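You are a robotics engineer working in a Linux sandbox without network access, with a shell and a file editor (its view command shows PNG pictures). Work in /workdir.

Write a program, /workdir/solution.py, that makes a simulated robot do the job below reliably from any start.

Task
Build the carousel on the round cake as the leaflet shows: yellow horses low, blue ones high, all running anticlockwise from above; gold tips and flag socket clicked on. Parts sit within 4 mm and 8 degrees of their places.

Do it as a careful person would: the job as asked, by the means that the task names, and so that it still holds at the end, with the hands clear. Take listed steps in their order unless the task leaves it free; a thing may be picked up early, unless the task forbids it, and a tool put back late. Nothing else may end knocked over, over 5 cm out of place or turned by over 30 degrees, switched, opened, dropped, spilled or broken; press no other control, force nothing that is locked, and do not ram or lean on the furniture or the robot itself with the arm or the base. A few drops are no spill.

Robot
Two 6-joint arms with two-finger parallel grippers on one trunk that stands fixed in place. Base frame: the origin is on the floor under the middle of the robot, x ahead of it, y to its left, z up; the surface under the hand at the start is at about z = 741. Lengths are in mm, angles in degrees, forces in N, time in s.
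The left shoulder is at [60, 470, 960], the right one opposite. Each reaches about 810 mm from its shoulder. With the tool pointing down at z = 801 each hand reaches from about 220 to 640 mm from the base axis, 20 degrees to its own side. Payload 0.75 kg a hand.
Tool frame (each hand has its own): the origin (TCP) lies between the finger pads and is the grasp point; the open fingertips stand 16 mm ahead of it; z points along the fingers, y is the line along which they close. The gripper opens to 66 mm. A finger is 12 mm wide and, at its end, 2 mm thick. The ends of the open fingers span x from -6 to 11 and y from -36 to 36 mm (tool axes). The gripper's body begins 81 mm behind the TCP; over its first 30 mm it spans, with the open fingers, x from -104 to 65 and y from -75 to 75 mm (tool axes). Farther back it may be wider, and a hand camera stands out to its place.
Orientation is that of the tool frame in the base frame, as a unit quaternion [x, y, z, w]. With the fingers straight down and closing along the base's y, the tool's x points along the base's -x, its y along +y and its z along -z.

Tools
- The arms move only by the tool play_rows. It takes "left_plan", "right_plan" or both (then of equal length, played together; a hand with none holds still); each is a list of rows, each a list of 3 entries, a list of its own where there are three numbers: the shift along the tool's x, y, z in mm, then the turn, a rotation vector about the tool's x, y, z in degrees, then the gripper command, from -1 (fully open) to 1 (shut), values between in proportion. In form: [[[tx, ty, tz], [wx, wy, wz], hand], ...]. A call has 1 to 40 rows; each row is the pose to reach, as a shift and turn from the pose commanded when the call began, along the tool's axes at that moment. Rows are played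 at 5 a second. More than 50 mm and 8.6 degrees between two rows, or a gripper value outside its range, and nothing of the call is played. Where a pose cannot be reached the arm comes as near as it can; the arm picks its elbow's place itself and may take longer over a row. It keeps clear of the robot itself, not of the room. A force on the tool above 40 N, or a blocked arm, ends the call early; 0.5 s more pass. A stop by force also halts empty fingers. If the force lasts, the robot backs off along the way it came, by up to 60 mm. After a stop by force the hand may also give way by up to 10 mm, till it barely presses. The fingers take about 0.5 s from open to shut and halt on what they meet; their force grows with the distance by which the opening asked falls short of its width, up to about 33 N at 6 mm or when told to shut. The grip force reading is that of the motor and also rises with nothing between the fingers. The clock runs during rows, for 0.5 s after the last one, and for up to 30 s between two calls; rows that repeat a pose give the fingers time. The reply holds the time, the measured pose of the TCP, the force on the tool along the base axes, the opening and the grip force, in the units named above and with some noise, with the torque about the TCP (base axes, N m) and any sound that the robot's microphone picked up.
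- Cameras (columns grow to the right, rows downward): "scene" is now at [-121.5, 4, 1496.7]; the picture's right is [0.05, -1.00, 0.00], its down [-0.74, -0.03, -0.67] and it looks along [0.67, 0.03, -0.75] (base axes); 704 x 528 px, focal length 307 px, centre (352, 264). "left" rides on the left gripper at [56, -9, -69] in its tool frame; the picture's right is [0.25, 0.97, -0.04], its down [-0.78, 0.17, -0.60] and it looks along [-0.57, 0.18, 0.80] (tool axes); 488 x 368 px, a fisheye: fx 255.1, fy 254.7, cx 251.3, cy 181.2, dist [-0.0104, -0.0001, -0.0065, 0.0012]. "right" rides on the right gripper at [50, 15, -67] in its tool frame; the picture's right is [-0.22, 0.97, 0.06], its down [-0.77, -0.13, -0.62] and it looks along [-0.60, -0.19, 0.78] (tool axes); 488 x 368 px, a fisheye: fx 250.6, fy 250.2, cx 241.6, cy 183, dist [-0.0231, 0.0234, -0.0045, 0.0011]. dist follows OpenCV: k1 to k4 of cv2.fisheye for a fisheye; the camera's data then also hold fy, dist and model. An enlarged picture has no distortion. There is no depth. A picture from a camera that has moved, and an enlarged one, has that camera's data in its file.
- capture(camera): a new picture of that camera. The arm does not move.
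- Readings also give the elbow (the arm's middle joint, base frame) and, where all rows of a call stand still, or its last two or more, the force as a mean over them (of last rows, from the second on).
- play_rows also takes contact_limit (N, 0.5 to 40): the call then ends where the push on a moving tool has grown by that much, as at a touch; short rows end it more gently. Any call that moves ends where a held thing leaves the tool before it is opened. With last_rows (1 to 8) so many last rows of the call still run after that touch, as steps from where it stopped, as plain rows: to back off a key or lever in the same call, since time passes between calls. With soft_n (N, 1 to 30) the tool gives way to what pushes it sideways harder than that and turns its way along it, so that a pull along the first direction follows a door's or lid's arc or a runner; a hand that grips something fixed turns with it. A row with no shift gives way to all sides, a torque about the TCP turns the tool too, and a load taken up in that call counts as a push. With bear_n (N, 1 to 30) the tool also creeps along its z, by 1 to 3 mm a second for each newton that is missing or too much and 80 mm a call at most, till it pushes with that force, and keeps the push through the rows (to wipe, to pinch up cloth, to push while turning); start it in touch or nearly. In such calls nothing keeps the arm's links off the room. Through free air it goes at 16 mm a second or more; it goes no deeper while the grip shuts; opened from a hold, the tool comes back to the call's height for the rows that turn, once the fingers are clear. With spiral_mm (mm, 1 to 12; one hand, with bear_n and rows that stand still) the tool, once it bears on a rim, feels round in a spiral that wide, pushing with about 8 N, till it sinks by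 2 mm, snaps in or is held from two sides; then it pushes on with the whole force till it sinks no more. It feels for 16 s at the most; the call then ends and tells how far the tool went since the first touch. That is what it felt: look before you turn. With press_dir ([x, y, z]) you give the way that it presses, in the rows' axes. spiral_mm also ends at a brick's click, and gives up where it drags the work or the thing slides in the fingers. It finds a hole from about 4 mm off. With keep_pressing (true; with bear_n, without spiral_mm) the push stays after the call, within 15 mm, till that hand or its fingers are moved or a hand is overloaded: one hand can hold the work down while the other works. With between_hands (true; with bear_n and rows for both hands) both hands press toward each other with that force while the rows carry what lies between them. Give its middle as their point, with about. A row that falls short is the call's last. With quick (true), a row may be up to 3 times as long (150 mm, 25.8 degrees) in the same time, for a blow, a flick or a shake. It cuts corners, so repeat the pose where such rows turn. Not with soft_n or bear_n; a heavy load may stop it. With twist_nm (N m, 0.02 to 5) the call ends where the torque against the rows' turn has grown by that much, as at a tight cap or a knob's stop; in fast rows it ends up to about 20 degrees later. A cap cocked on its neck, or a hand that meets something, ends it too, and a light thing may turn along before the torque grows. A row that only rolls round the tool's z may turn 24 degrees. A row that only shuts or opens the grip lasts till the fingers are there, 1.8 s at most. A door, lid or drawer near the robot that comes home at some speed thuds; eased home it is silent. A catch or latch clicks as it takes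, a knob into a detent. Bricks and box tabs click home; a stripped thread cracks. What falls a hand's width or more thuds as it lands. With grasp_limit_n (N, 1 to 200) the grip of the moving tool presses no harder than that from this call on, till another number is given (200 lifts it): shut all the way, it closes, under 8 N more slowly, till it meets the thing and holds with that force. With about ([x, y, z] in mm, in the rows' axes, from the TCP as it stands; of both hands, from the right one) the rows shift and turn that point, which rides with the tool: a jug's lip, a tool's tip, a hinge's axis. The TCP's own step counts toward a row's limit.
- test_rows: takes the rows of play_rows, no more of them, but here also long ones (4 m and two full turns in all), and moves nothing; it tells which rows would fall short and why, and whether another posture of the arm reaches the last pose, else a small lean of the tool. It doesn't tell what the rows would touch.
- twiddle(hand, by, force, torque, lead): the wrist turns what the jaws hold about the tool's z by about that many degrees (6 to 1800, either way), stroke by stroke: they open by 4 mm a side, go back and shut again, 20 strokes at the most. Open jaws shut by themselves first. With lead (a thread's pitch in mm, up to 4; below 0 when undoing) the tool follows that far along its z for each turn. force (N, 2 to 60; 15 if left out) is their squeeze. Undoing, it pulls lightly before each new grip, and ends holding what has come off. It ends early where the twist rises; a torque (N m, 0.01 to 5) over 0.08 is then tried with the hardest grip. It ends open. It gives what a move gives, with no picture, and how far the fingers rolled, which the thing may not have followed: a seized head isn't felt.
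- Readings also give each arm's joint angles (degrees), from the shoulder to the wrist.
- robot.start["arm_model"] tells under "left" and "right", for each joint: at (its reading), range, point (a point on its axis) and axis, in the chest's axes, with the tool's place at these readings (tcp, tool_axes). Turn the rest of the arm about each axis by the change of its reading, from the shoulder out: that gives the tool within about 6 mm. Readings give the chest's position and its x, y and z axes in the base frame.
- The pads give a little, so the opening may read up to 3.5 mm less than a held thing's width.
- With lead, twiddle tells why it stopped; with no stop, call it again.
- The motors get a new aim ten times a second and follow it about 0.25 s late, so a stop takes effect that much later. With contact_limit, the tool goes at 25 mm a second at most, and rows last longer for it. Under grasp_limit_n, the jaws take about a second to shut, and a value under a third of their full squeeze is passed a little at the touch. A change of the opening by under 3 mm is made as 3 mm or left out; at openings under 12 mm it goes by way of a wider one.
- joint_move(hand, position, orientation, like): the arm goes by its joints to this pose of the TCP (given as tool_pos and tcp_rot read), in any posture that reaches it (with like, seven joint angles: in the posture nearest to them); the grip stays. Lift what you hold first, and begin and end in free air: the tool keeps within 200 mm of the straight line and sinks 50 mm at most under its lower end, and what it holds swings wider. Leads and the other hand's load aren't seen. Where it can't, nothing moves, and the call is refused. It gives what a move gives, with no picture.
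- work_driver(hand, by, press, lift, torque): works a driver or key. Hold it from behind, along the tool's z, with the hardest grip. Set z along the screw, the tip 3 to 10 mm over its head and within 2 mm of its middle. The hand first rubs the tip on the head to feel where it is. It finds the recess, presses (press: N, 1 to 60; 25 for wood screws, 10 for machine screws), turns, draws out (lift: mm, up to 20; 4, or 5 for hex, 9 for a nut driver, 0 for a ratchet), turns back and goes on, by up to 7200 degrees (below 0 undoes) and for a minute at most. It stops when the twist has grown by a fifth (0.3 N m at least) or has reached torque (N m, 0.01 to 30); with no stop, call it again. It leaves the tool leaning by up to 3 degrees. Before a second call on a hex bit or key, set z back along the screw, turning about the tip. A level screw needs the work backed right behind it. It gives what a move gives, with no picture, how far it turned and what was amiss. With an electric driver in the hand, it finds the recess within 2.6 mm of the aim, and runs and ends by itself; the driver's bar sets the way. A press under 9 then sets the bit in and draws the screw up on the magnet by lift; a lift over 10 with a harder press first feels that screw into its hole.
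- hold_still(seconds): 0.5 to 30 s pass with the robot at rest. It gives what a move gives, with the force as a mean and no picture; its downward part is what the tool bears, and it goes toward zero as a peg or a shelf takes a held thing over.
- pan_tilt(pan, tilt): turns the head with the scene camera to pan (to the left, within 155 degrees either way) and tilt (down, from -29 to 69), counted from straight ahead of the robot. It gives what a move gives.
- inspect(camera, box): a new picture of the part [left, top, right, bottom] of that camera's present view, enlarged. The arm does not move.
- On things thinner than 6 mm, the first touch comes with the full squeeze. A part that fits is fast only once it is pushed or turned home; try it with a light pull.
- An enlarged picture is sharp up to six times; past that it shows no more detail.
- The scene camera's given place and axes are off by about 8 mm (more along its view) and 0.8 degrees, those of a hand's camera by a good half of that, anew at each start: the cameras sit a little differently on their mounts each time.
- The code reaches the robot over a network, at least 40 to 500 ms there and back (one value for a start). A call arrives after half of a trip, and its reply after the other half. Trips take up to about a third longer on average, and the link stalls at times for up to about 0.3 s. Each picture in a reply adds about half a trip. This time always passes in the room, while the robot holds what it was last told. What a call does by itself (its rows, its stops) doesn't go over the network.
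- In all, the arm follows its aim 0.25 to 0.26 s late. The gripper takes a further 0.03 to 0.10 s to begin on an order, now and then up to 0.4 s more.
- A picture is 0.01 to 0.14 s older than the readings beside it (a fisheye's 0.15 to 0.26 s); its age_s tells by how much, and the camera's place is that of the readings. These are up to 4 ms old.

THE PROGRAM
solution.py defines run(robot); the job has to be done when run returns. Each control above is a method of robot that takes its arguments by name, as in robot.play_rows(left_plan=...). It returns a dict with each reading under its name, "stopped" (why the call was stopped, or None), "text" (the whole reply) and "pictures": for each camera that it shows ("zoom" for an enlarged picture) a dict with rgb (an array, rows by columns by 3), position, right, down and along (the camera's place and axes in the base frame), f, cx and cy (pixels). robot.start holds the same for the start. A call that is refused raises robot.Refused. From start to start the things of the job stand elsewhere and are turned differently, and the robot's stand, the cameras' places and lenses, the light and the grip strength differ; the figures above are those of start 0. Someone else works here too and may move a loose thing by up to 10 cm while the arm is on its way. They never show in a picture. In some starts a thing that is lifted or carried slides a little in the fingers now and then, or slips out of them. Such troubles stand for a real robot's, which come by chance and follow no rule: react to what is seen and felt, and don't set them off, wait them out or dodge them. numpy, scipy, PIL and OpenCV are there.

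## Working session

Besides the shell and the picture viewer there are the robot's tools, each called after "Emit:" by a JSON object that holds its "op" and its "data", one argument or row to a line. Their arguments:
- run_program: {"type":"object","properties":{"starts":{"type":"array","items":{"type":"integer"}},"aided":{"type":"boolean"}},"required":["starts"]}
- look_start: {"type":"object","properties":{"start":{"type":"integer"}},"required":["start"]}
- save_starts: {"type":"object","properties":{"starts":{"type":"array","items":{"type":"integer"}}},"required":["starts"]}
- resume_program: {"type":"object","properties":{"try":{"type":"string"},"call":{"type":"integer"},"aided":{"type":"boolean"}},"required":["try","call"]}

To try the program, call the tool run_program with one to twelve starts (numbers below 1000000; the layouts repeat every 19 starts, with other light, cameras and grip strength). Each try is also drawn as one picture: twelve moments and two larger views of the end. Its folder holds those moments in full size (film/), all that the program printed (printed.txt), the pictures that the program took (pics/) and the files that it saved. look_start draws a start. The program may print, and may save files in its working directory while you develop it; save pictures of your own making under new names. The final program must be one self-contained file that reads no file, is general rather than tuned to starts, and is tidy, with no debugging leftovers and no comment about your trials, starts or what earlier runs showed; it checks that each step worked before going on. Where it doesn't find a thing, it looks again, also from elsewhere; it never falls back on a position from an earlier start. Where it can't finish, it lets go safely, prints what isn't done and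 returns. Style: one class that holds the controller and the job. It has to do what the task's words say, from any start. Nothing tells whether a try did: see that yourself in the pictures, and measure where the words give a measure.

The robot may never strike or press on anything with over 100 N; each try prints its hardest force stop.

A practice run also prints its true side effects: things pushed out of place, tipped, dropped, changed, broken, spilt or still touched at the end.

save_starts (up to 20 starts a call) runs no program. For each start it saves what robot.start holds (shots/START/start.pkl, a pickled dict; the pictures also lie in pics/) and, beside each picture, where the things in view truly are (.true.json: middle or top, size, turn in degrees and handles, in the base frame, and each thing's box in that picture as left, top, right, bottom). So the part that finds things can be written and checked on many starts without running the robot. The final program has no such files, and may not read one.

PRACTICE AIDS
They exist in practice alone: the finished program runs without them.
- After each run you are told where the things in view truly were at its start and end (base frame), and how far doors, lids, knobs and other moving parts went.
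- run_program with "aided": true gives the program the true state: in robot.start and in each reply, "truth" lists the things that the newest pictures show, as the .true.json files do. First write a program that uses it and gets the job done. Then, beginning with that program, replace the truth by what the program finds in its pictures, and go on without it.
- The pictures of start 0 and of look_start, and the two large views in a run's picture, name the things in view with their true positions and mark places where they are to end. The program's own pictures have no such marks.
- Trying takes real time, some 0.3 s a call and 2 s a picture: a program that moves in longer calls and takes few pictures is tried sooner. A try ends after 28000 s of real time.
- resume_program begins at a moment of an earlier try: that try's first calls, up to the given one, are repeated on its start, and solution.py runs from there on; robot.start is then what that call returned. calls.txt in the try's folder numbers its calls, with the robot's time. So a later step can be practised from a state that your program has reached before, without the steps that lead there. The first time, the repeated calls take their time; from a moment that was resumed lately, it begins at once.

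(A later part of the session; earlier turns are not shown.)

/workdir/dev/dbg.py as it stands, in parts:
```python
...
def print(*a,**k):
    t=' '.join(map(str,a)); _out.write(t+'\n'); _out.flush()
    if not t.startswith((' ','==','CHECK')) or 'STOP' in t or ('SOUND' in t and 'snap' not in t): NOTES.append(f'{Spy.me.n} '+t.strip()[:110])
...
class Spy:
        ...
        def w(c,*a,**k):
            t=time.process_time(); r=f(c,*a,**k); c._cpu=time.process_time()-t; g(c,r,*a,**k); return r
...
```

```bash
cd /workdir/dev; cat dbg.py xa.py k9.py w.py rep.sh
```

```text
# ======== development wrapper
import pickle, time, traceback
np.set_printoptions(precision=2,suppress=True,linewidth=200)
LOG=[]
import builtins; _out=open('debug.txt','w'); NOTES=[]
def print(*a,**k):
    t=' '.join(map(str,a)); _out.write(t+'\n'); _out.flush()
    if not t.startswith((' ','==','CHECK')) or 'STOP' in t or ('SOUND' in t and 'snap' not in t): NOTES.append(f'{Spy.me.n} '+t.strip()[:110])
def keep(tag,**k):
    if tag=='fit': pickle.dump(k,open('fit_%04d.pkl'%k['n'],'ab'))
    else: LOG.append((tag,k))
def thing(r,name): return [t for t in r['truth'] if name in t['name']]
class Spy:
    def __init__(s,robot): s.r=robot; s.start=robot.start; s.Refused=robot.Refused; s.n=0; s.last=None; Spy.me=s
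    def __getattr__(s,name):
        def f(**k):
            s.n+=1; r=getattr(s.r,name)(**k)
            if r.get('pictures'): s.last=r
            for ln in r['text'].splitlines():
                if any(w in ln.lower() for w in('sound','heard')): print('  SOUND',s.n,ln[:150])
            if r.get('stopped'): print('  STOP',s.n,r['stopped'])
            return r
        return f
def run(robot):
    try:
        if robot.start['t']>1: c=Carousel.__new__(Carousel); c.robot=Spy(robot)
        else: c=Carousel(Spy(robot))
        experiment(c)
    except Exception: print(' '+traceback.format_exc()); print(traceback.format_exc().splitlines()[-1])
    finally: pickle.dump(LOG,open('log.pkl','wb')); open('notes.txt','w').write('\n'.join(NOTES)+'\n'); builtins.print(len(NOTES),'notes')
_mv=make_view
def make_view(picture,T,balance=1.0):
    v=_mv(picture,T,balance); v.raw=dict(jpg=cv2.imencode('.jpg',np.asarray(picture['rgb'],np.uint8),[1,97,7,0x111111])[1],f=picture['f'],cx=picture['cx'],cy=picture['cy']); v.balance=balance; return v
def pv(v): return (v.raw,v.T.copy(),v.balance)

_fo=fit_outlines
def fit_outlines(pairs,freedoms,others,**k):
    if not getattr(Spy,'log',0) or __import__('sys')._getframe(1).f_code.co_name!='observe': return _fo(pairs,freedoms,others,**k)
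    vs={id(v):v for v,_ in pairs}; st=[(v,v.rgb,v.tones) for v in vs.values()]
    for v in vs.values(): v.rgb=v.tones=None
    keep('fit',n=Spy.me.n,blob=pickle.dumps((pairs,freedoms,others,k)))
    for v,a,b in st: v.rgb,v.tones=a,b
    return _fo(pairs,freedoms,others,**k)
def checkpoint(c,tag):
    pickle.dump({k:v for k,v in c.__dict__.items() if k!='robot'},open(f'state_{c.robot.n}.pkl','wb')); print('CHECKPOINT',tag,c.robot.n,c.reply['t'])
def restore(c,run,n):
    c.__dict__.update(pickle.load(open(f'/workdir/runs/{run}/state_{n}.pkl','rb'))); c.robot.n=n; q=[a.T for a in c.arms]; c.take_readings(c.robot.start); print('replay differs',[norm(a.T[:3,3]-T[:3,3]).round(2) for a,T in zip(c.arms,q)])
def truth(c,name,near):
    t=thing(c.robot.last,name); t=t and min(t,key=lambda t:norm(np.array(t['centre'])-near)); return t and (t['centre'],t['tilt'],t['yaw'],t['foot_top_z'])
def mid(c,p): return apply(p.T,(c.skins[p.kind].min(0)+c.skins[p.kind].max(0))/2)
def lean(T): return np.degrees(T[:2,2])

_pl=Carousel.play
def _play(c,arm,commands,**o):
    q0,c0=arm.q,arm.command; r=_pl(c,arm,commands,**o)
    keep('play',n=c.robot.n,h=arm.hand,q0=q0,c0=c0,cmd=np.array(commands),q=arm.q,trim=arm.trim,fr=arm.friction,held=arm.held and arm.held.kind,by=traceback.extract_stack()[-2].name,F=c.reply[arm.hand+'_contact_force'],M=c.reply[arm.hand+'_ft_torque'],w=arm.opening,text=c.reply['text']); return r
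Carousel.play=_play
def refresh(c):
    parts=c.parts; c.build_models(); c.parts=parts; old=c.seats; c.list_seats()
    for a,b in zip(old,c.seats): b.part=a.part
    for p in parts: p.pieces=c.shapes[p.kind]
def after(name):
    def deco(g):
        f=getattr(Carousel,name)
        def w(c,*a,**k):
            t=time.process_time(); r=f(c,*a,**k); c._cpu=time.process_time()-t; g(c,r,*a,**k); return r
        setattr(Carousel,name,w)
    return deco
@after('observe')
def _(c,r,*a): c.qualities=r
@after('choose')
def _(c,r,seat): print('==',c.robot.n,seat.kind,r[1].arm.hand,'cost %.1f'%r[1].cost,'tilt',r[1].hold.tilt,'at',r[0].T[:3,3].round(),'cpu %.1f'%c._cpu)
@after('survey')
def _(c,r,*a):
    m={k:c.missing(k) for k in KIT if c.missing(k)}
    if m or c._cpu>8: print(' survey',c.robot.n,m,'cpu %.1f'%c._cpu)
@after('lose')
def _(c,r,p): print('lose',p.kind,p.T[:3,3].round(),traceback.extract_stack()[-3].name)
@after('spot')
def _(c,r,views,kind,lying):
    if c.lost or lying:
        for p in r: print('spot',kind,p.T[:3,3].round(),'up %.1f like %.2f q %.2f'%(p.T[2,2],p.likeness,p.quality))
@after('search')
def _(c,r,kind): print('search',kind,'missing',c.missing(kind),'cpu %.1f'%c._cpu)
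@after('look_at_part')
def _(c,r,arm,p): print('  p',c.robot.n,p.T[:3,3].round(1),arm.bias.round(1),c.qualities.ravel().round(2))
@after('look_in_hand')
def _(c,r,arm): print(' took' if r else 'UNSEEN',c.robot.n,arm.opening,difference(arm.grasp@arm.hold.T@PAD,PAD).round(1),c.qualities.ravel().round(2))
@after('look_at_joint')
def _(c,r,seat,reach): print('  j',c.robot.n,r.round(1),lean(reach.arm.held.T).round(1),c.qualities.ravel().round(1),difference(reach.arm.grasp@reach.arm.hold.T@PAD,PAD).round(1))
@after('press')
def _(c,r,arm): print('  press',c.robot.n,c.clicked,' '.join('%d,%d,%d@%.1f'%(*k['F'],tool_pose(arm.hand,k['q'])[2,3]%100) for t,k in LOG[-11:] if t=='play' and k['by']=='press'))
@after('check_seat')
def _(c,r,seat): p=seat.part; print('  end',c.robot.n,difference(p.T,seat.T).round(1),c.qualities.ravel().round(1),'truth' in c.robot.last and truth(c,p.kind.split()[-1],mid(c,p)))
@after('correct')
def _(c,r,seat): print('corrected',seat.kind)
@after('review')
def _(c,r):
    for s,q in zip([s for s in c.seats if s.part],c.qualities): print('BAD' if c.sits_badly(s) else '  rev',s.kind,difference(s.part.T,s.T).round(1),q.round(1))
@after('put_down')
def _(c,r,arm,T): print('  down',c.robot.n,arm.T[:3,3].round())
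@after('prepare')
def _(c,r): Spy.log=1; checkpoint(c,'ready')
@after('fill')
def _(c,r,seat):
    if getattr(Spy,'cp',0)!=c.robot.n: Spy.cp=c.robot.n; checkpoint(c,seat.kind)
def judge(c):
    r=c.robot.inspect(camera='scene',box=[200,100,520,340]); T=r.get('truth',[]); C=[t for t in T if 'cake' in t['name']]
    if not C: return
    C=C[0]; o=[]
    for t in T:
        d=np.array(t['centre'])-C['centre']
        if t is not C and norm(d[:2])<110: o.append('%s r%.0f a%.0f z%.0f t%d'%(t['name'].split()[-1][:4],norm(d[:2]),wrapped(bearing(d)-C['yaw']-45,90),d[2],t['tilt'])+(' y%.0f'%wrapped(t['yaw']-C['yaw']-45*('horse' in t['name']),90) if t['name'].split()[-1] in('horse','flag','canopy') else ''))
    print(' JUDGE',' | '.join(o))
_fm=Carousel.find_mount
def _fm2(arm,pairs):
    g=arm.mount; t=time.process_time(); q=_fm(arm,pairs); print(' mount',arm.hand,'%.2f'%q,difference(arm.mount,g).round(1),'cpu %.1f'%(time.process_time()-t))
Carousel.find_mount=staticmethod(_fm2)
@after('solve_calibration')
def _(c,r,sights): print(' calib',len(sights),c.scale,[a.flaws[15:18].round(1) for a in c.arms],c.balance)
def experiment(c):
    c.build(); judge(c); print('DONE',sum(bool(s.part) for s in c.seats),c.reply['t'])
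from w import *
ims=[]
def show(run,n,kind,lying=False,arm=None):
    c=state(run,[s for s in states(run) if s<n][-1]); Z=zooms(run); n=min(z for z in Z if z>=n); p=P(Z[n])
    v=make_view(p,c.scene_camera,c.balance['scene']); c.parts=[q for q in c.parts if q.kind!=kind or q.seated]
    colour = next((piece.colour for piece in c.shapes[kind] if piece.colour in HUES), "pink")
    print(run,n,c.balance['scene'],[(g.T[:3,3].round(),round(g.likeness,2)) for g in c.guesses(v,kind,lying)])
    f=c.spot([v],kind,lying); print([(g.T[:3,3].round(),round(g.likeness,2),round(g.quality,2)) for g in f])
    ims.append(draw(v,[trace_outline(v,g,[],[],False) for g in f],gain=1 if run==43 else None)); ims.append(np.dstack([share_of(colour,v.tones)*255]*3)); return c,v
if __name__=='__main__':
    c,v=show(43,729,'canopy')
    t=sample(v.tones,project(v,circle(68,775,np.arange(0,360,40)[None])+[608,-285,0]))[0]; print(t.T,bearing(t.T))
    show(117,157,'column',True)
    for k in fits(117,[161,166]):
        vs,pairs,fr,ot,kw=refit(k); tr=fit_outlines(pairs,fr,ot,**kw)[0]; ims.append(draw(vs[0],tr))
    grid(ims,cols=3,scale=.7)
import os; os.environ["OMP_NUM_THREADS"]=os.environ["OPENBLAS_NUM_THREADS"]="1"
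import sys,glob,pickle,cv2,time
from PIL import Image
_s=''.join(open(f).read() for f in sorted(glob.glob('/workdir/src/[a-y]_*.py'))); open('/workdir/tmp/all.py','w').write(_s); exec(compile(_s,'/workdir/tmp/all.py','exec'))
if os.path.exists('/workdir/tmp/a.png') and not os.environ.get('KEEP'):
    try: os.remove('/workdir/tmp/a.png')
    except OSError: pass
np.set_printoptions(precision=2,suppress=True,linewidth=200)
def load(run): return pickle.load(open(sorted(glob.glob(f'/workdir/runs/{run}/log.pkl'))[-1],'rb'))
def old(s): return load(('009' if s<29 else '010')+f'_start{s}')
def pic(r): return list(r['pictures'].values())[0]
def thing(r,name): return [t for t in r['truth'] if name in t['name']]
def grid(ims,out='/workdir/tmp/a.png',cols=3,scale=1.0):
    ims=[Image.fromarray(np.uint8(np.clip(i,0,255))).convert('RGB') for i in ims]
    w=max(i.width for i in ims);h=max(i.height for i in ims)
    M=Image.new('RGB',(w*cols,h*((len(ims)+cols-1)//cols)))
    for k,i in enumerate(ims): M.paste(i,((k%cols)*w,(k//cols)*h))
    if scale!=1: M=M.resize((int(M.width*scale),int(M.height*scale)),Image.LANCZOS)
    M.save(out)
def qread(r,h):
    q=np.delete(r[h+'_joint angles'],2)*JOINT_SIGN[h]
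    T=pose(Rotation.from_quat(r[h+'_tcp_rot']).as_matrix(),r[h+'_tool_pos'])
    W=np.array([1/.3]*3+[1/.07]*3); J=jacobian(h,q)*W[:,None]
    return q+np.linalg.solve(J.T@J+np.eye(6)/.035**2,J.T@(W*difference(T,tool_pose(h,q))))
def draw(view,traces,k=1,gain=None):
    im=view.rgb*(gain or 150/np.percentile(view.rgb,80)); im=cv2.resize(np.uint8(np.clip(im,0,255)),None,fx=k,fy=k,interpolation=cv2.INTER_CUBIC)
    for t in traces:
        if t.view is not view or not len(t.points): continue
        px=project(view,apply(t.body.T,t.points))
        for p,w in zip(px,getattr(t,'weights',np.zeros(len(px)))): cv2.circle(im,tuple(np.int32(((p+.5)*k-.5)*8)),6,(0,255,0) if w>.5 else (255,0,0),-1,cv2.LINE_AA,3)
    return im
def sdist(view,T,pieces,px,Tc=None):
    ds=[]
    for p in pieces:
        c=project(view,apply(T,p.points),Tc); l=cv2.convexHull(c.astype(np.float32),returnPoints=False)[:,0]
        n=unit((c[np.roll(l,-1)]-c[l])[:,::-1]*[1,-1]); ds.append((px@n.T-np.sum(n*c[l],1)).max(1))
    return np.min(ds,0)
def edge_px(t):
    px=project(t.view,apply(t.body.T,t.points)); return (px-misfit_of(t)[:,None]*t.normals)[t.weights>.5]
def plot(series,w=1400,h=170,tick=.5):
    im=np.full((h,w,3),255,np.uint8); lo=min(np.min(s) for s in series); hi=max(np.max(s) for s in series)+1e-6
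    Y=lambda v:h-5-(np.array(v)-lo)/(hi-lo)*(h-10)
    for g in np.arange(np.ceil(lo/tick)*tick,hi,tick): im[int(Y(g))]=215; cv2.putText(im,f'{g:.1f}',(0,int(Y(g))),0,.35,(0,0,0))
    for s,c in zip(series,[(0,0,0),(0,0,255),(255,90,90),(0,160,0)]):
        P=np.int32(np.c_[np.linspace(30,w-5,len(s)),Y(s)]); cv2.polylines(im,[P],False,c,1,cv2.LINE_AA)
        for p in P: cv2.circle(im,tuple(p),2,c,-1)
    im[-1]=0; return im
def rect(v,T,xs,zs,k,facing=True,y=0,tick=5,gain=None):
    if facing:
        e=apply(inv(T),v.T[:3,3]); T=T@turn('z',bearing(e)+90)
    X,Z=np.meshgrid(np.arange(xs[0],xs[1],1/k),np.arange(zs[1],zs[0],-1/k))
    im=sample(v.rgb,project(v,apply(T,np.dstack([X,0*X+y,Z])))); im=np.uint8(np.clip(im*(gain or 170/np.percentile(im,85)),0,255)); o=im.copy()
    for g in range(-200,200,tick):
        u=int(round((g-xs[0])*k)); w=int(round((zs[1]-g)*k))
        if 0<=u<im.shape[1]: o[::3,u]=(0,255,255); cv2.putText(o,str(g),(u+1,10),0,.35,(0,0,255))
        if 0<=w<im.shape[0]: o[w,::3]=(0,255,255); cv2.putText(o,str(g),(0,w-1),0,.35,(0,0,255))
    return o
def refit(k):
    pairs,fr,ot,kw=pickle.loads(k['blob']); vs=list({id(v):v for v,_ in pairs}.values())
    for v in vs: n=make_view(dict(v.raw,rgb=cv2.imdecode(v.raw['jpg'],1)) if 'jpg' in v.raw else v.raw,v.T,v.balance); v.rgb,v.tones=n.rgb,n.tones
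    return vs,pairs,fr,ot,kw
def upright(v,im): return np.rot90(im,2) if v.T[2,1]>0 else im
def rdir(run): return sorted(glob.glob(f'/workdir/runs/*{run}' if 'start' in str(run) else f'/workdir/runs/*_start{run}'))[-1]
def fits(run,sel):
    for n in sel:
        f=f'{rdir(run)}/fit_{n:04d}.pkl'
        if os.path.exists(f): yield pickle.load(open(f,'rb'))
def load(run): return pickle.load(open(rdir(run)+'/log.pkl','rb'))
def state(run,n):
    c=Carousel.__new__(Carousel); c.__dict__.update(pickle.load(open(f'{rdir(run)}/state_{n}.pkl','rb'))); return c
import json
def P(f):
    j=json.load(open(f+'.json')); j['rgb']=np.array(Image.open(f+'.png').convert('RGB')); return j
def zooms(run):
    d=rdir(run); ns=[int(l.split()[0]) for l in open(d+'/calls.txt') if 'inspect' in l]
    fs=sorted(glob.glob(d+'/pics/*_zoom.png'),key=lambda f:int(f.split('/')[-1].split('_')[0])); return dict(zip(ns[-len(fs):],[f[:-4] for f in fs]))
def states(run): return sorted(int(f.split('_')[-1][:-4]) for f in glob.glob(rdir(run)+'/state_*'))
cd /workdir/runs; date
for d in $1_start*; do echo "--- $d"; cut -c1-110 $d/notes.txt | uniq -f1 | head -${2:-25}; [ -z "$3" ] || grep JUDGE $d/debug.txt | python -c "
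import sys,re
for l in sys.stdin:
    o=[]
    for p in l.split('JUDGE')[1].split('|'):
        if not p.strip(): continue
        w=p.split(); d={x[0]:float(x[1:]) for x in w[1:]}
        if w[0] in('flag','cano','tip','sock') or d['t']>3 or abs(d.get('y',0))>3 or (d['r']>20 and abs(d['a'])>2): o.append(p.strip())
    print('   J',len(l.split('|')),' | '.join(o))"; done
```

```bash
cd /workdir; sed -n 1,60p src/b_pics.py; cat src/e_room.py
```

```text
# ---------------------------------------------------------------- pictures

def tones_of(rgb):
    """Log red/green, log blue/green and log brightness: the first two hardly change with the shade."""
    log = np.log(rgb)
    return np.stack([log[..., 0] - log[..., 1], log[..., 2] - log[..., 1], np.log(rgb.mean(-1))], -1)


def make_view(picture, T, balance=1.0):
    """A pinhole picture, white-balanced, with the pose T of its camera."""
    rgb = (cv2.GaussianBlur(np.asarray(picture["rgb"], np.float32), (0, 0), 0.7) + 4) * np.float32(balance)
    return Record(rgb=rgb, tones=tones_of(rgb), T=T, f=picture["f"], size=np.array(rgb.shape[1::-1]),
                  centre=np.array([picture["cx"], picture["cy"]]) - 0.5)


def camera_pose(picture):
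    axes = np.column_stack([picture["right"], picture["down"], picture["along"]])
    return pose(Rotation.from_matrix(axes).as_matrix(), picture["position"])


def project(view, points, T=None):
    X = apply(inv(view.T if T is None else T), points)
    return view.centre + view.f * X[..., :2] / np.maximum(X[..., 2:], 1)


def on_level(view, pixels, z):
    """The points at height z that lie behind these pixels."""
    xy = (np.asarray(pixels, float) - view.centre) / view.f
    rays = np.concatenate([xy, np.ones_like(xy[..., :1])], -1) @ view.T[:3, :3].T
    return view.T[:3, 3] + rays * (z - view.T[2, 3]) / np.minimum(rays[..., 2:], -1e-3)


def in_picture(view, pixels, border=0):
    return np.all((pixels > border) & (pixels < view.size - 1 - border), -1)


def sample(image, pixels):
    return cv2.remap(image, np.asarray(pixels, np.float32), None, cv2.INTER_LINEAR, borderMode=cv2.BORDER_REPLICATE)


def patch(reach, step):
    """A square grid of points in the x-y plane."""
    a = np.arange(-round(reach / step), round(reach / step) + 1) * step
    return np.dstack([*np.meshgrid(a, a), np.zeros((len(a), len(a)))])


def band_mean(image, inner, outer, step):
    """For every grid point, the mean over the ring between two radii around it."""
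    r = norm(patch(outer + step, step), axis=2)
    kernel = np.clip((outer - r) / step + 0.5, 0, 1) * np.clip((r - inner) / step + 0.5, 0, 1)
    return cv2.filter2D(image, -1, (kernel / kernel.sum()).astype(np.float32))


def crest(values, index):
    """Where the parabola through a peak and its two neighbours has its top, counted from the peak."""
    a, b, c = (np.take_along_axis(values, np.expand_dims(index + k, -1), -1)[..., 0] for k in (-1, 0, 1))
    return np.clip(0.5 * (c - a) / np.maximum(2 * b - a - c, 1e-9), -0.5, 0.5)



# ---------------------------------------------------------------- free space, as a map of heights

CELL, MAP_CORNER, MAP_SIZE = 1.5, np.array([-60.0, -800.0]), np.array([680, 1070])
MARGINS = (0, 1.5, 3, 4.5, 6, 9, 13.5)
ARM_GAP = 50


def skin(pieces, spacing):
    """Points spread over the surface of the pieces."""
    found = []
    for piece in pieces:
        if piece.planes is not None:
            for triangle in piece.points[ConvexHull(piece.points).simplices]:
                n = int(1.5 * norm(triangle - triangle[[1, 2, 0]], axis=1).max() / spacing) + 1
                found.append(np.array([(i, j, n - i - j) for i in range(n + 1) for j in range(n + 1 - i)]) / n @ triangle)
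    points = np.concatenate([piece.points for piece in pieces] + found)
    return points[np.unique(np.floor(points / spacing), axis=0, return_index=True)[1]]


def cells_of(points):
    return np.clip(np.rint((points[..., :2] - MAP_CORNER) / CELL).astype(int), 0, MAP_SIZE - 1)


def height_map(bodies, ground):
    """The ground's heights with the bodies standing on it."""
    heights = np.array(np.broadcast_to(ground, MAP_SIZE), np.float32, order="C")
    for body in bodies:
        for piece in body.pieces:
            if piece.planes is None:
                continue
            cells = cells_of(apply(body.T, piece.points))
            window = tuple(slice(low, high + 1) for low, high in zip(cells.min(0), cells.max(0)))
            x, y = (index * CELL + corner for index, corner in zip(np.ogrid[window], MAP_CORNER))
            bottom, top = -np.inf, np.inf
            for a, b, c, d in piece.planes @ inv(body.T):
                if c < 0:
                    bottom = np.maximum(bottom, (a * x + b * y + d) / (1e-6 - c))
                else:
                    top = np.minimum(top, -(a * x + b * y + d) / (1e-6 + c))
            heights[window] = np.maximum(heights[window], np.where(top >= bottom, top, 0))
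    return heights


def with_margins(heights):
    """One map for each of the MARGINS, with everything grown by that much."""
    discs = [np.uint8(norm(patch(margin, CELL), axis=2) <= margin + 0.3) for margin in MARGINS]
    return np.dstack([cv2.dilate(heights, disc) + margin for disc, margin in zip(discs, MARGINS)])


def clearance(maps, points):
    """The widest margin that all the points keep; below zero where they are inside something."""
    i, j = cells_of(points).T
    kept = np.sum(np.all(maps[i, j] < points[:, 2:], 0))
    return MARGINS[kept - 1] if kept else -1.0
```

```bash
cd /workdir/dev; python k9.py; grep -h calib ../runs/031*/debug.txt | sed 's/array//g' | cut -c1-230
```

```text
43 729 [1.01 1.   0.98] []
[]
[[0.09 0.08 0.16 0.18 0.21 0.19 0.11 0.11 0.13]
 [0.06 0.05 0.13 0.15 0.18 0.16 0.07 0.07 0.1 ]
 [5.53 5.52 5.51 5.5  5.49 5.49 5.52 5.52 5.51]] [32.   31.58 38.3  39.1  39.74 39.3  34.24 34.42 36.44]
117 157 [0.94 1.   1.02] [(array([ 487., -215.,  786.]), 0.65)]
[]
 calib 22 1.0263827618857344 [([0.6, 0.1, 0. ]), ([ 0.3, -0. ,  0.1])] {'scene': ([0.89, 1.  , 0.95]), 'right': ([0.94, 1.  , 0.94]), 'left': ([0.93, 1.  , 0.95])}
 calib 21 1.0467804098472004 [([ 0.3,  0.2, -0. ]), ([0.5, 0.1, 0. ])] {'scene': ([0.94, 1.  , 1.02]), 'right': ([0.87, 1.  , 1.08]), 'left': ([0.87, 1.  , 1.07])}
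 calib 23 1.0284914776829015 [([0.6, 0. , 0.4]), ([ 0.5, -0. ,  0.2])] {'scene': ([0.91, 1.  , 1.07]), 'right': ([0.96, 1.  , 1.04]), 'left': ([0.85, 1.  , 1.11])}
 calib 23 1.0155239352925227 [([ 0.7,  0.1, -0.4]), ([ 0.4, -0.2,  0.2])] {'scene': ([1.01, 1.  , 0.98]), 'right': ([1.1 , 1.  , 0.93]), 'left': ([1.03, 1.  , 0.96])}
 calib 23 1.0352627536729389 [([0.9, 0. , 0.1]), ([ 0.4, -0. ,  1. ])] {'scene': ([1.06, 1.  , 1.01]), 'right': ([0.98, 1.  , 1.05]), 'left': ([1.01, 1.  , 1.05])}
 calib 23 1.0133996422421414 [([ 0.6, -0. , -0.4]), ([0.5, 0.1, 0.4])] {'scene': ([1.09, 1.  , 1.01]), 'right': ([1.09, 1.  , 1.01]), 'left': ([1.12, 1.  , 0.98])}
 calib 22 0.9904288587771842 [([ 0.6, -0.2,  0.1]), ([0.5, 0.1, 0.4])] {'scene': ([0.95, 1.  , 1.01]), 'right': ([0.95, 1.  , 1.03]), 'left': ([0.91, 1.  , 1.04])}
 calib 23 0.9927854028652621 [([ 0.6,  0. , -0.2]), ([ 0.2, -0. ,  0.6])] {'scene': ([0.97, 1.  , 1.01]), 'right': ([0.94, 1.  , 0.99]), 'left': ([0.95, 1.  , 1.02])}
```

View /workdir/tmp/a.png

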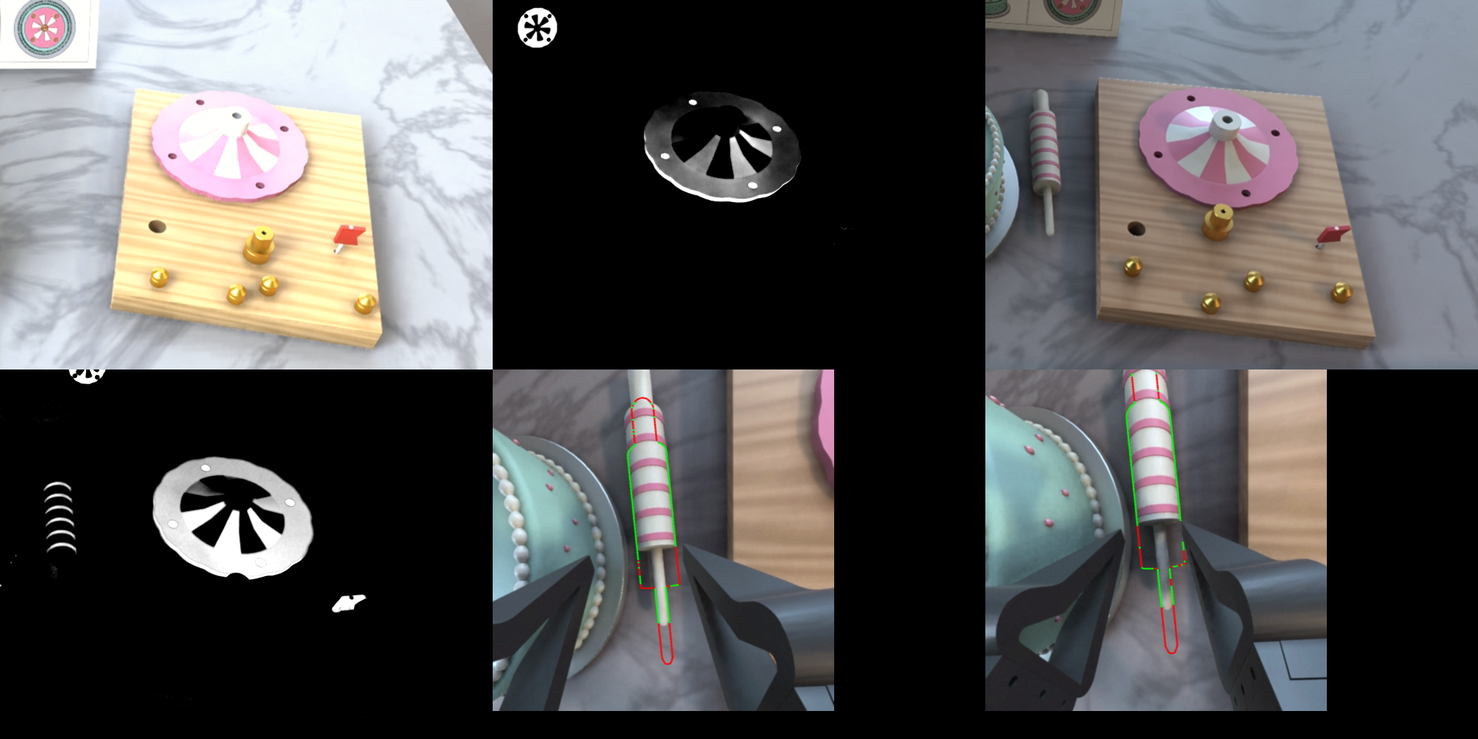

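```bash
cd /workdir/dev; cat > js.py <<'E'
import glob,re,sys,collections,numpy as np
S=collections.defaultdict(list); T=collections.defaultdict(list); P=collections.defaultdict(list)
for pre in sys.argv[1:]:
  for f in sorted(glob.glob(f'/workdir/runs/{pre}_*/debug.txt')):
    for l in open(f):
        if l.startswith('=='): w=l.split(); kind=' '.join(w[2:w.index('cost')-1]); first=True
        if l.startswith('  j'):
            a=[np.array(x.split(),float) for x in re.findall(r'\[([^\]]*)\]',l)]; q=a[2].reshape(2,-1)
            if a[0][2]>2: S[kind].append([*(q[1,:2]>.55),(q[1]>.55).sum()>=2,q.shape[1]==3 and q[1,2]>.55,q.shape[1]==3,(q[0]>.55).sum()>=2])
        if l.startswith(' took'): T[kind].append(float(re.findall(r'\[([^\]]*)\]',l)[1]))
        if l.startswith('  p '): P[kind].append(float(re.findall(r'\[([^\]]*)\]',l)[2]))
for k,v in S.items(): print(k.ljust(13),len(v),'own,other,two,head,headused,part2',np.mean(v,0).round(2),'took',np.percentile(T[k],[0,10,50]).round(2),'p',np.percentile(P[k],[0,10,50]).round(2))
E
python js.py 028 031
```

```text
column        36 own,other,two,head,headused,part2 [0.11 1.   1.   1.   1.   1.  ] took [0.56 0.72 0.91] p [0.56 0.58 0.87]
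pole          118 own,other,two,head,headused,part2 [0.14 1.   0.79 0.76 1.   1.  ] took [0.92 0.95 1.  ] p [0.88 0.99 1.  ]
tall spacer   48 own,other,two,head,headused,part2 [1.   0.98 0.98 0.   0.   1.  ] took [0.81 0.89 0.98] p [0.81 0.9  0.99]
short spacer  47 own,other,two,head,headused,part2 [1.   1.   1.   0.   0.   0.91] took [0.62 0.7  0.8 ] p [0.64 0.68 0.85]
yellow horse  80 own,other,two,head,headused,part2 [0.51 1.   0.51 0.   0.   0.98] took [0.57 0.83 0.94] p [0.84 0.88 0.92]
blue horse    42 own,other,two,head,headused,part2 [1. 1. 1. 0. 0. 1.] took [0.91 0.91 0.98] p [0.79 0.85 0.94]
canopy        22 own,other,two,head,headused,part2 [0. 1. 1. 1. 1. 1.] took [0.64 0.68 0.79] p [0.72 0.85 0.92]
tip           102 own,other,two,head,headused,part2 [0.89 1.   0.89 0.   0.11 0.89] took [0.75 0.84 0.94] p [0.72 0.86 0.95]
socket        24 own,other,two,head,headused,part2 [1. 1. 1. 0. 0. 1.] took [0.73 0.75 0.93] p [0.79 0.82 0.99]
flag          61 own,other,two,head,headused,part2 [1.   1.   1.   0.   0.   0.31] took [0.85 0.88 0.94] p [0.71 0.81 0.98]
```

```bash
cd /workdir/runs; for f in 028*/debug.txt 031*/debug.txt; do grep -A7 "^== .* yellow horse" $f | grep -E "^==|^  j" | awk -v f=${f:9:3} '/^==/{printf "\n%s %s %s %s |", f,$5,$7,$9} /^  j/{match($0,/\] \[[^]]*\] \[[^]]*\]/); s=substr($0,RSTART,RLENGTH); sub(/\] \[[^]]*\] /,"",s); printf " %s", s}'; done; echo; grep -n -A14 "^== .* yellow horse" 031_start105/debug.txt | cut -c1-120 | head -24
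```

```text
42/ left 2.4 44 | [1. 1. 1. 1.] [1. 1. 1. 1.] [1. 1. 1. 1.]
42/ left 3.0 38 | [0.9 1.  1.  1. ] [0.9 0.9 1.  1. ] [0.9 0.9 1.  1. ]
45/ left 2.1 32 |
45/ right 1.7 32 | [0.9 0.9 1.  1. ] [0.9 0.9 1.  1. ] [0.9 0.8 1.  1. ]
45/ left 2.5 25 | [0.9 1.  1.  1. ] [0.9 1.  1.  1. ] [0.9 1.  1.  1. ]
47/ left 3.1 60 | [0.9 0.8 1.  1. ] [0.9 0.8 1.  1. ] [0.9 0.8 1.  1. ]
47/ left 2.3 15 | [0.9 0.9 0.9 1. ] [0.9 0.8 0.7 1. ] [0.9 0.8 0.7 1. ]
48/ left 6.0 -30 | [0.9 1.  0.  1. ] [0.9 1.  0.  1. ] [0.9 1.  0.  1. ] [0.9 1.  0.  1. ]
48/ left 2.3 25 | [0.9 1.  1.  1. ] [0.9 0.9 1.  1. ] [0.9 0.9 1.  1. ]
105 left 6.0 -30 | [0.8 1.  0.  1. ] [0.8 1.  0.  1. ] [0.8 1.  0.  1. ] [0.8 1.  0.  1. ]
105 left 2.3 60 | [0.9 0.9 1.  1. ] [0.9 0.9 1.  1. ] [1.  0.9 1.  1. ]
105 left 2.3 32 | [0.9 0.9 1.  1. ] [0.9 0.9 1.  1. ] [0.9 1.  1.  1. ] [0.8 1.  1.  1. ]
131 left 3.3 32 | [1. 1. 1. 1.] [1. 1. 1. 1.] [1. 1. 1. 1.]
131 left 3.4 25 | [0.9 1.  1.  0.9] [0.9 1.  0.9 0.9] [0.9 1.  0.7 0.8]
43/ left 3.9 15 |
43/ right 2.6 60 |
43/ right 1.9 55 | [0.6 0.1 1.  1. ] [0.6 0.1 1.  0.8] [0.8 0.1 1.  0.9] [1.  0.9 1.  1. ]
43/ left 3.5 25 | [0.9 0.8 1.  1. ] [0.9 0.9 1.  1. ] [0.9 0.9 0.9 1. ]
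45/ left 2.1 32 |
45/ right 2.2 38 | [1. 1. 1. 1.] [1. 1. 1. 1.] [1. 1. 1. 1.]
45/ left 2.6 32 | [0.9 1.  1.  1. ] [0.9 1.  1.  1. ] [0.9 1.  1.  1. ] [0.9 1.  1.  1. ]
46/ left 2.8 38 | [1. 1. 1. 1.] [0.9 1.  1.  1. ] [0.9 1.  1.  1. ]
46/ left 2.6 38 | [0.9 1.  1.  1. ] [0.9 1.  1.  1. ] [0.9 1.  1.  1. ]
49/ left 3.1 32 | [0.9 0.9 1.  1. ] [0.9 0.9 1.  1. ] [0.9 0.9 1.  1. ]
49/ left 1.8 32 | [0.8 1.  1.  1. ] [0.9 1.  1.  1. ] [0.9 1.  1.  1. ]
96:== 529 yellow horse left cost 6.0 tilt -30 at [356. 475. 775.] cpu 0.5
97-  p 532 [356.1 475.9 775.1] [-0.3 -0.5  0.5  0.3  0.  -0. ] [0.91]
98-  p 536 [356.3 475.7 775. ] [-0.3 -0.4  1.   0.4 -0.  -0. ] [0.92]
99- took 540 11.9 [ 0.7  0.1 -0.4 -0.6 -0.3 -0.4] [0.86]
100-  j 544 [-0.2  1.5 20.8] [-1.2  0.2] [0.8 1.  0.  1. ] [ 0.6 -0.  -0.5 -0.3  0.1 -0.3]
101-  j 547 [-0.7 -2.   6.1] [-0.8  0.5] [0.8 1.  0.  1. ] [ 0.5 -0.  -0.4 -0.3  0.2 -0.4]
102-  j 552 [ 0.3 -0.3  6.5] [-0.8  0.5] [0.8 1.  0.  1. ] [ 0.5 -0.  -0.5 -0.3  0.2 -0.4]
103-  j 555 [ 2.5 -1.7 -1. ] [-1.4  0.8] [0.8 1.  0.  1. ] [ 0.5 -0.  -0.4 -0.3  0.2 -0.3]
104-  j 558 [-0.3  0.4  7.2] [-0.5  0.1] [0.8 1.  0.  1. ] [ 0.5 -0.  -0.5 -0.4  0.2 -0.4]
105-  j 561 [ 1.7 -1.5 -0.9] [-1.1  0.7] [0.9 1.  0.  1. ] [ 0.5 -0.  -0.4 -0.4  0.1 -0.4]
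106-  j 564 [-0.2  1.2  6. ] [-0.5  0.1] [0.9 1.  0.  1. ] [ 0.6 -0.  -0.5 -0.4  0.2 -0.3]
107-  j 570 [-1.8 -0.   3.9] [-0.4 -0. ] [0.8 1.  0.  1. ] [ 0.5 -0.1 -0.4 -0.4  0.2 -0.3]
108-  j 573 [-0.  -1.3 -1.7] [-0.9  0.4] [0.8 1.  0.  1. ] [ 0.6 -0.  -0.4 -0.5  0.1 -0.3]
109-  j 576 [ 0.2 -2.1 -2.6] [-1.1  1. ] [0.8 1.  0.  1. ] [ 0.5 -0.  -0.4 -0.6 -0.  -0.5]
110-  j 579 [ 1.  -0.6  7.6] [-0.8  0.4] [0.8 1.  0.  1. ] [ 0.5 -0.  -0.5 -0.6  0.  -0.4]
--
159:== 751 yellow horse left cost 2.3 tilt 60 at [329. 140. 750.] cpu 0.6
160-  p 754 [329.5 140.7 749.9] [-0.3 -0.1  1.8 -0.   0.1 -0. ] [1.]
161-  p 758 [329.4 140.8 749.9] [-0.3 -0.2  2.1 -0.   0.1 -0. ] [0.93]
162- took 762 12.1 [-0.4 -0.2 -0.6 -1.   0.3 -0.1] [0.97]
163-  j 766 [-1.9  5.9 17.6] [-0.1  0.3] [0.9 0.9 1.  1. ] [-0.5  0.  -0.3 -0.8  0.1 -0.3]
164-  j 771 [-0.2  0.3  4.7] [-0.1  0.3] [0.9 0.9 1.  1. ] [-0.5 -0.  -0.3 -0.8 -0.  -0.2]
165-  j 774 [ 1.  -0.3 -4.2] [-0.6  0.7] [1.  0.9 1.  1. ] [-0.5 -0.  -0.3 -0.7 -0.  -0.2]
166-  end 782 [ 0.1 -0.3 -0.3  0.1  0.3 -0.2] [1.  0.9] ([551.0, 90.0, 858.0], 0, 130.0, [835.0, 881.0])
```

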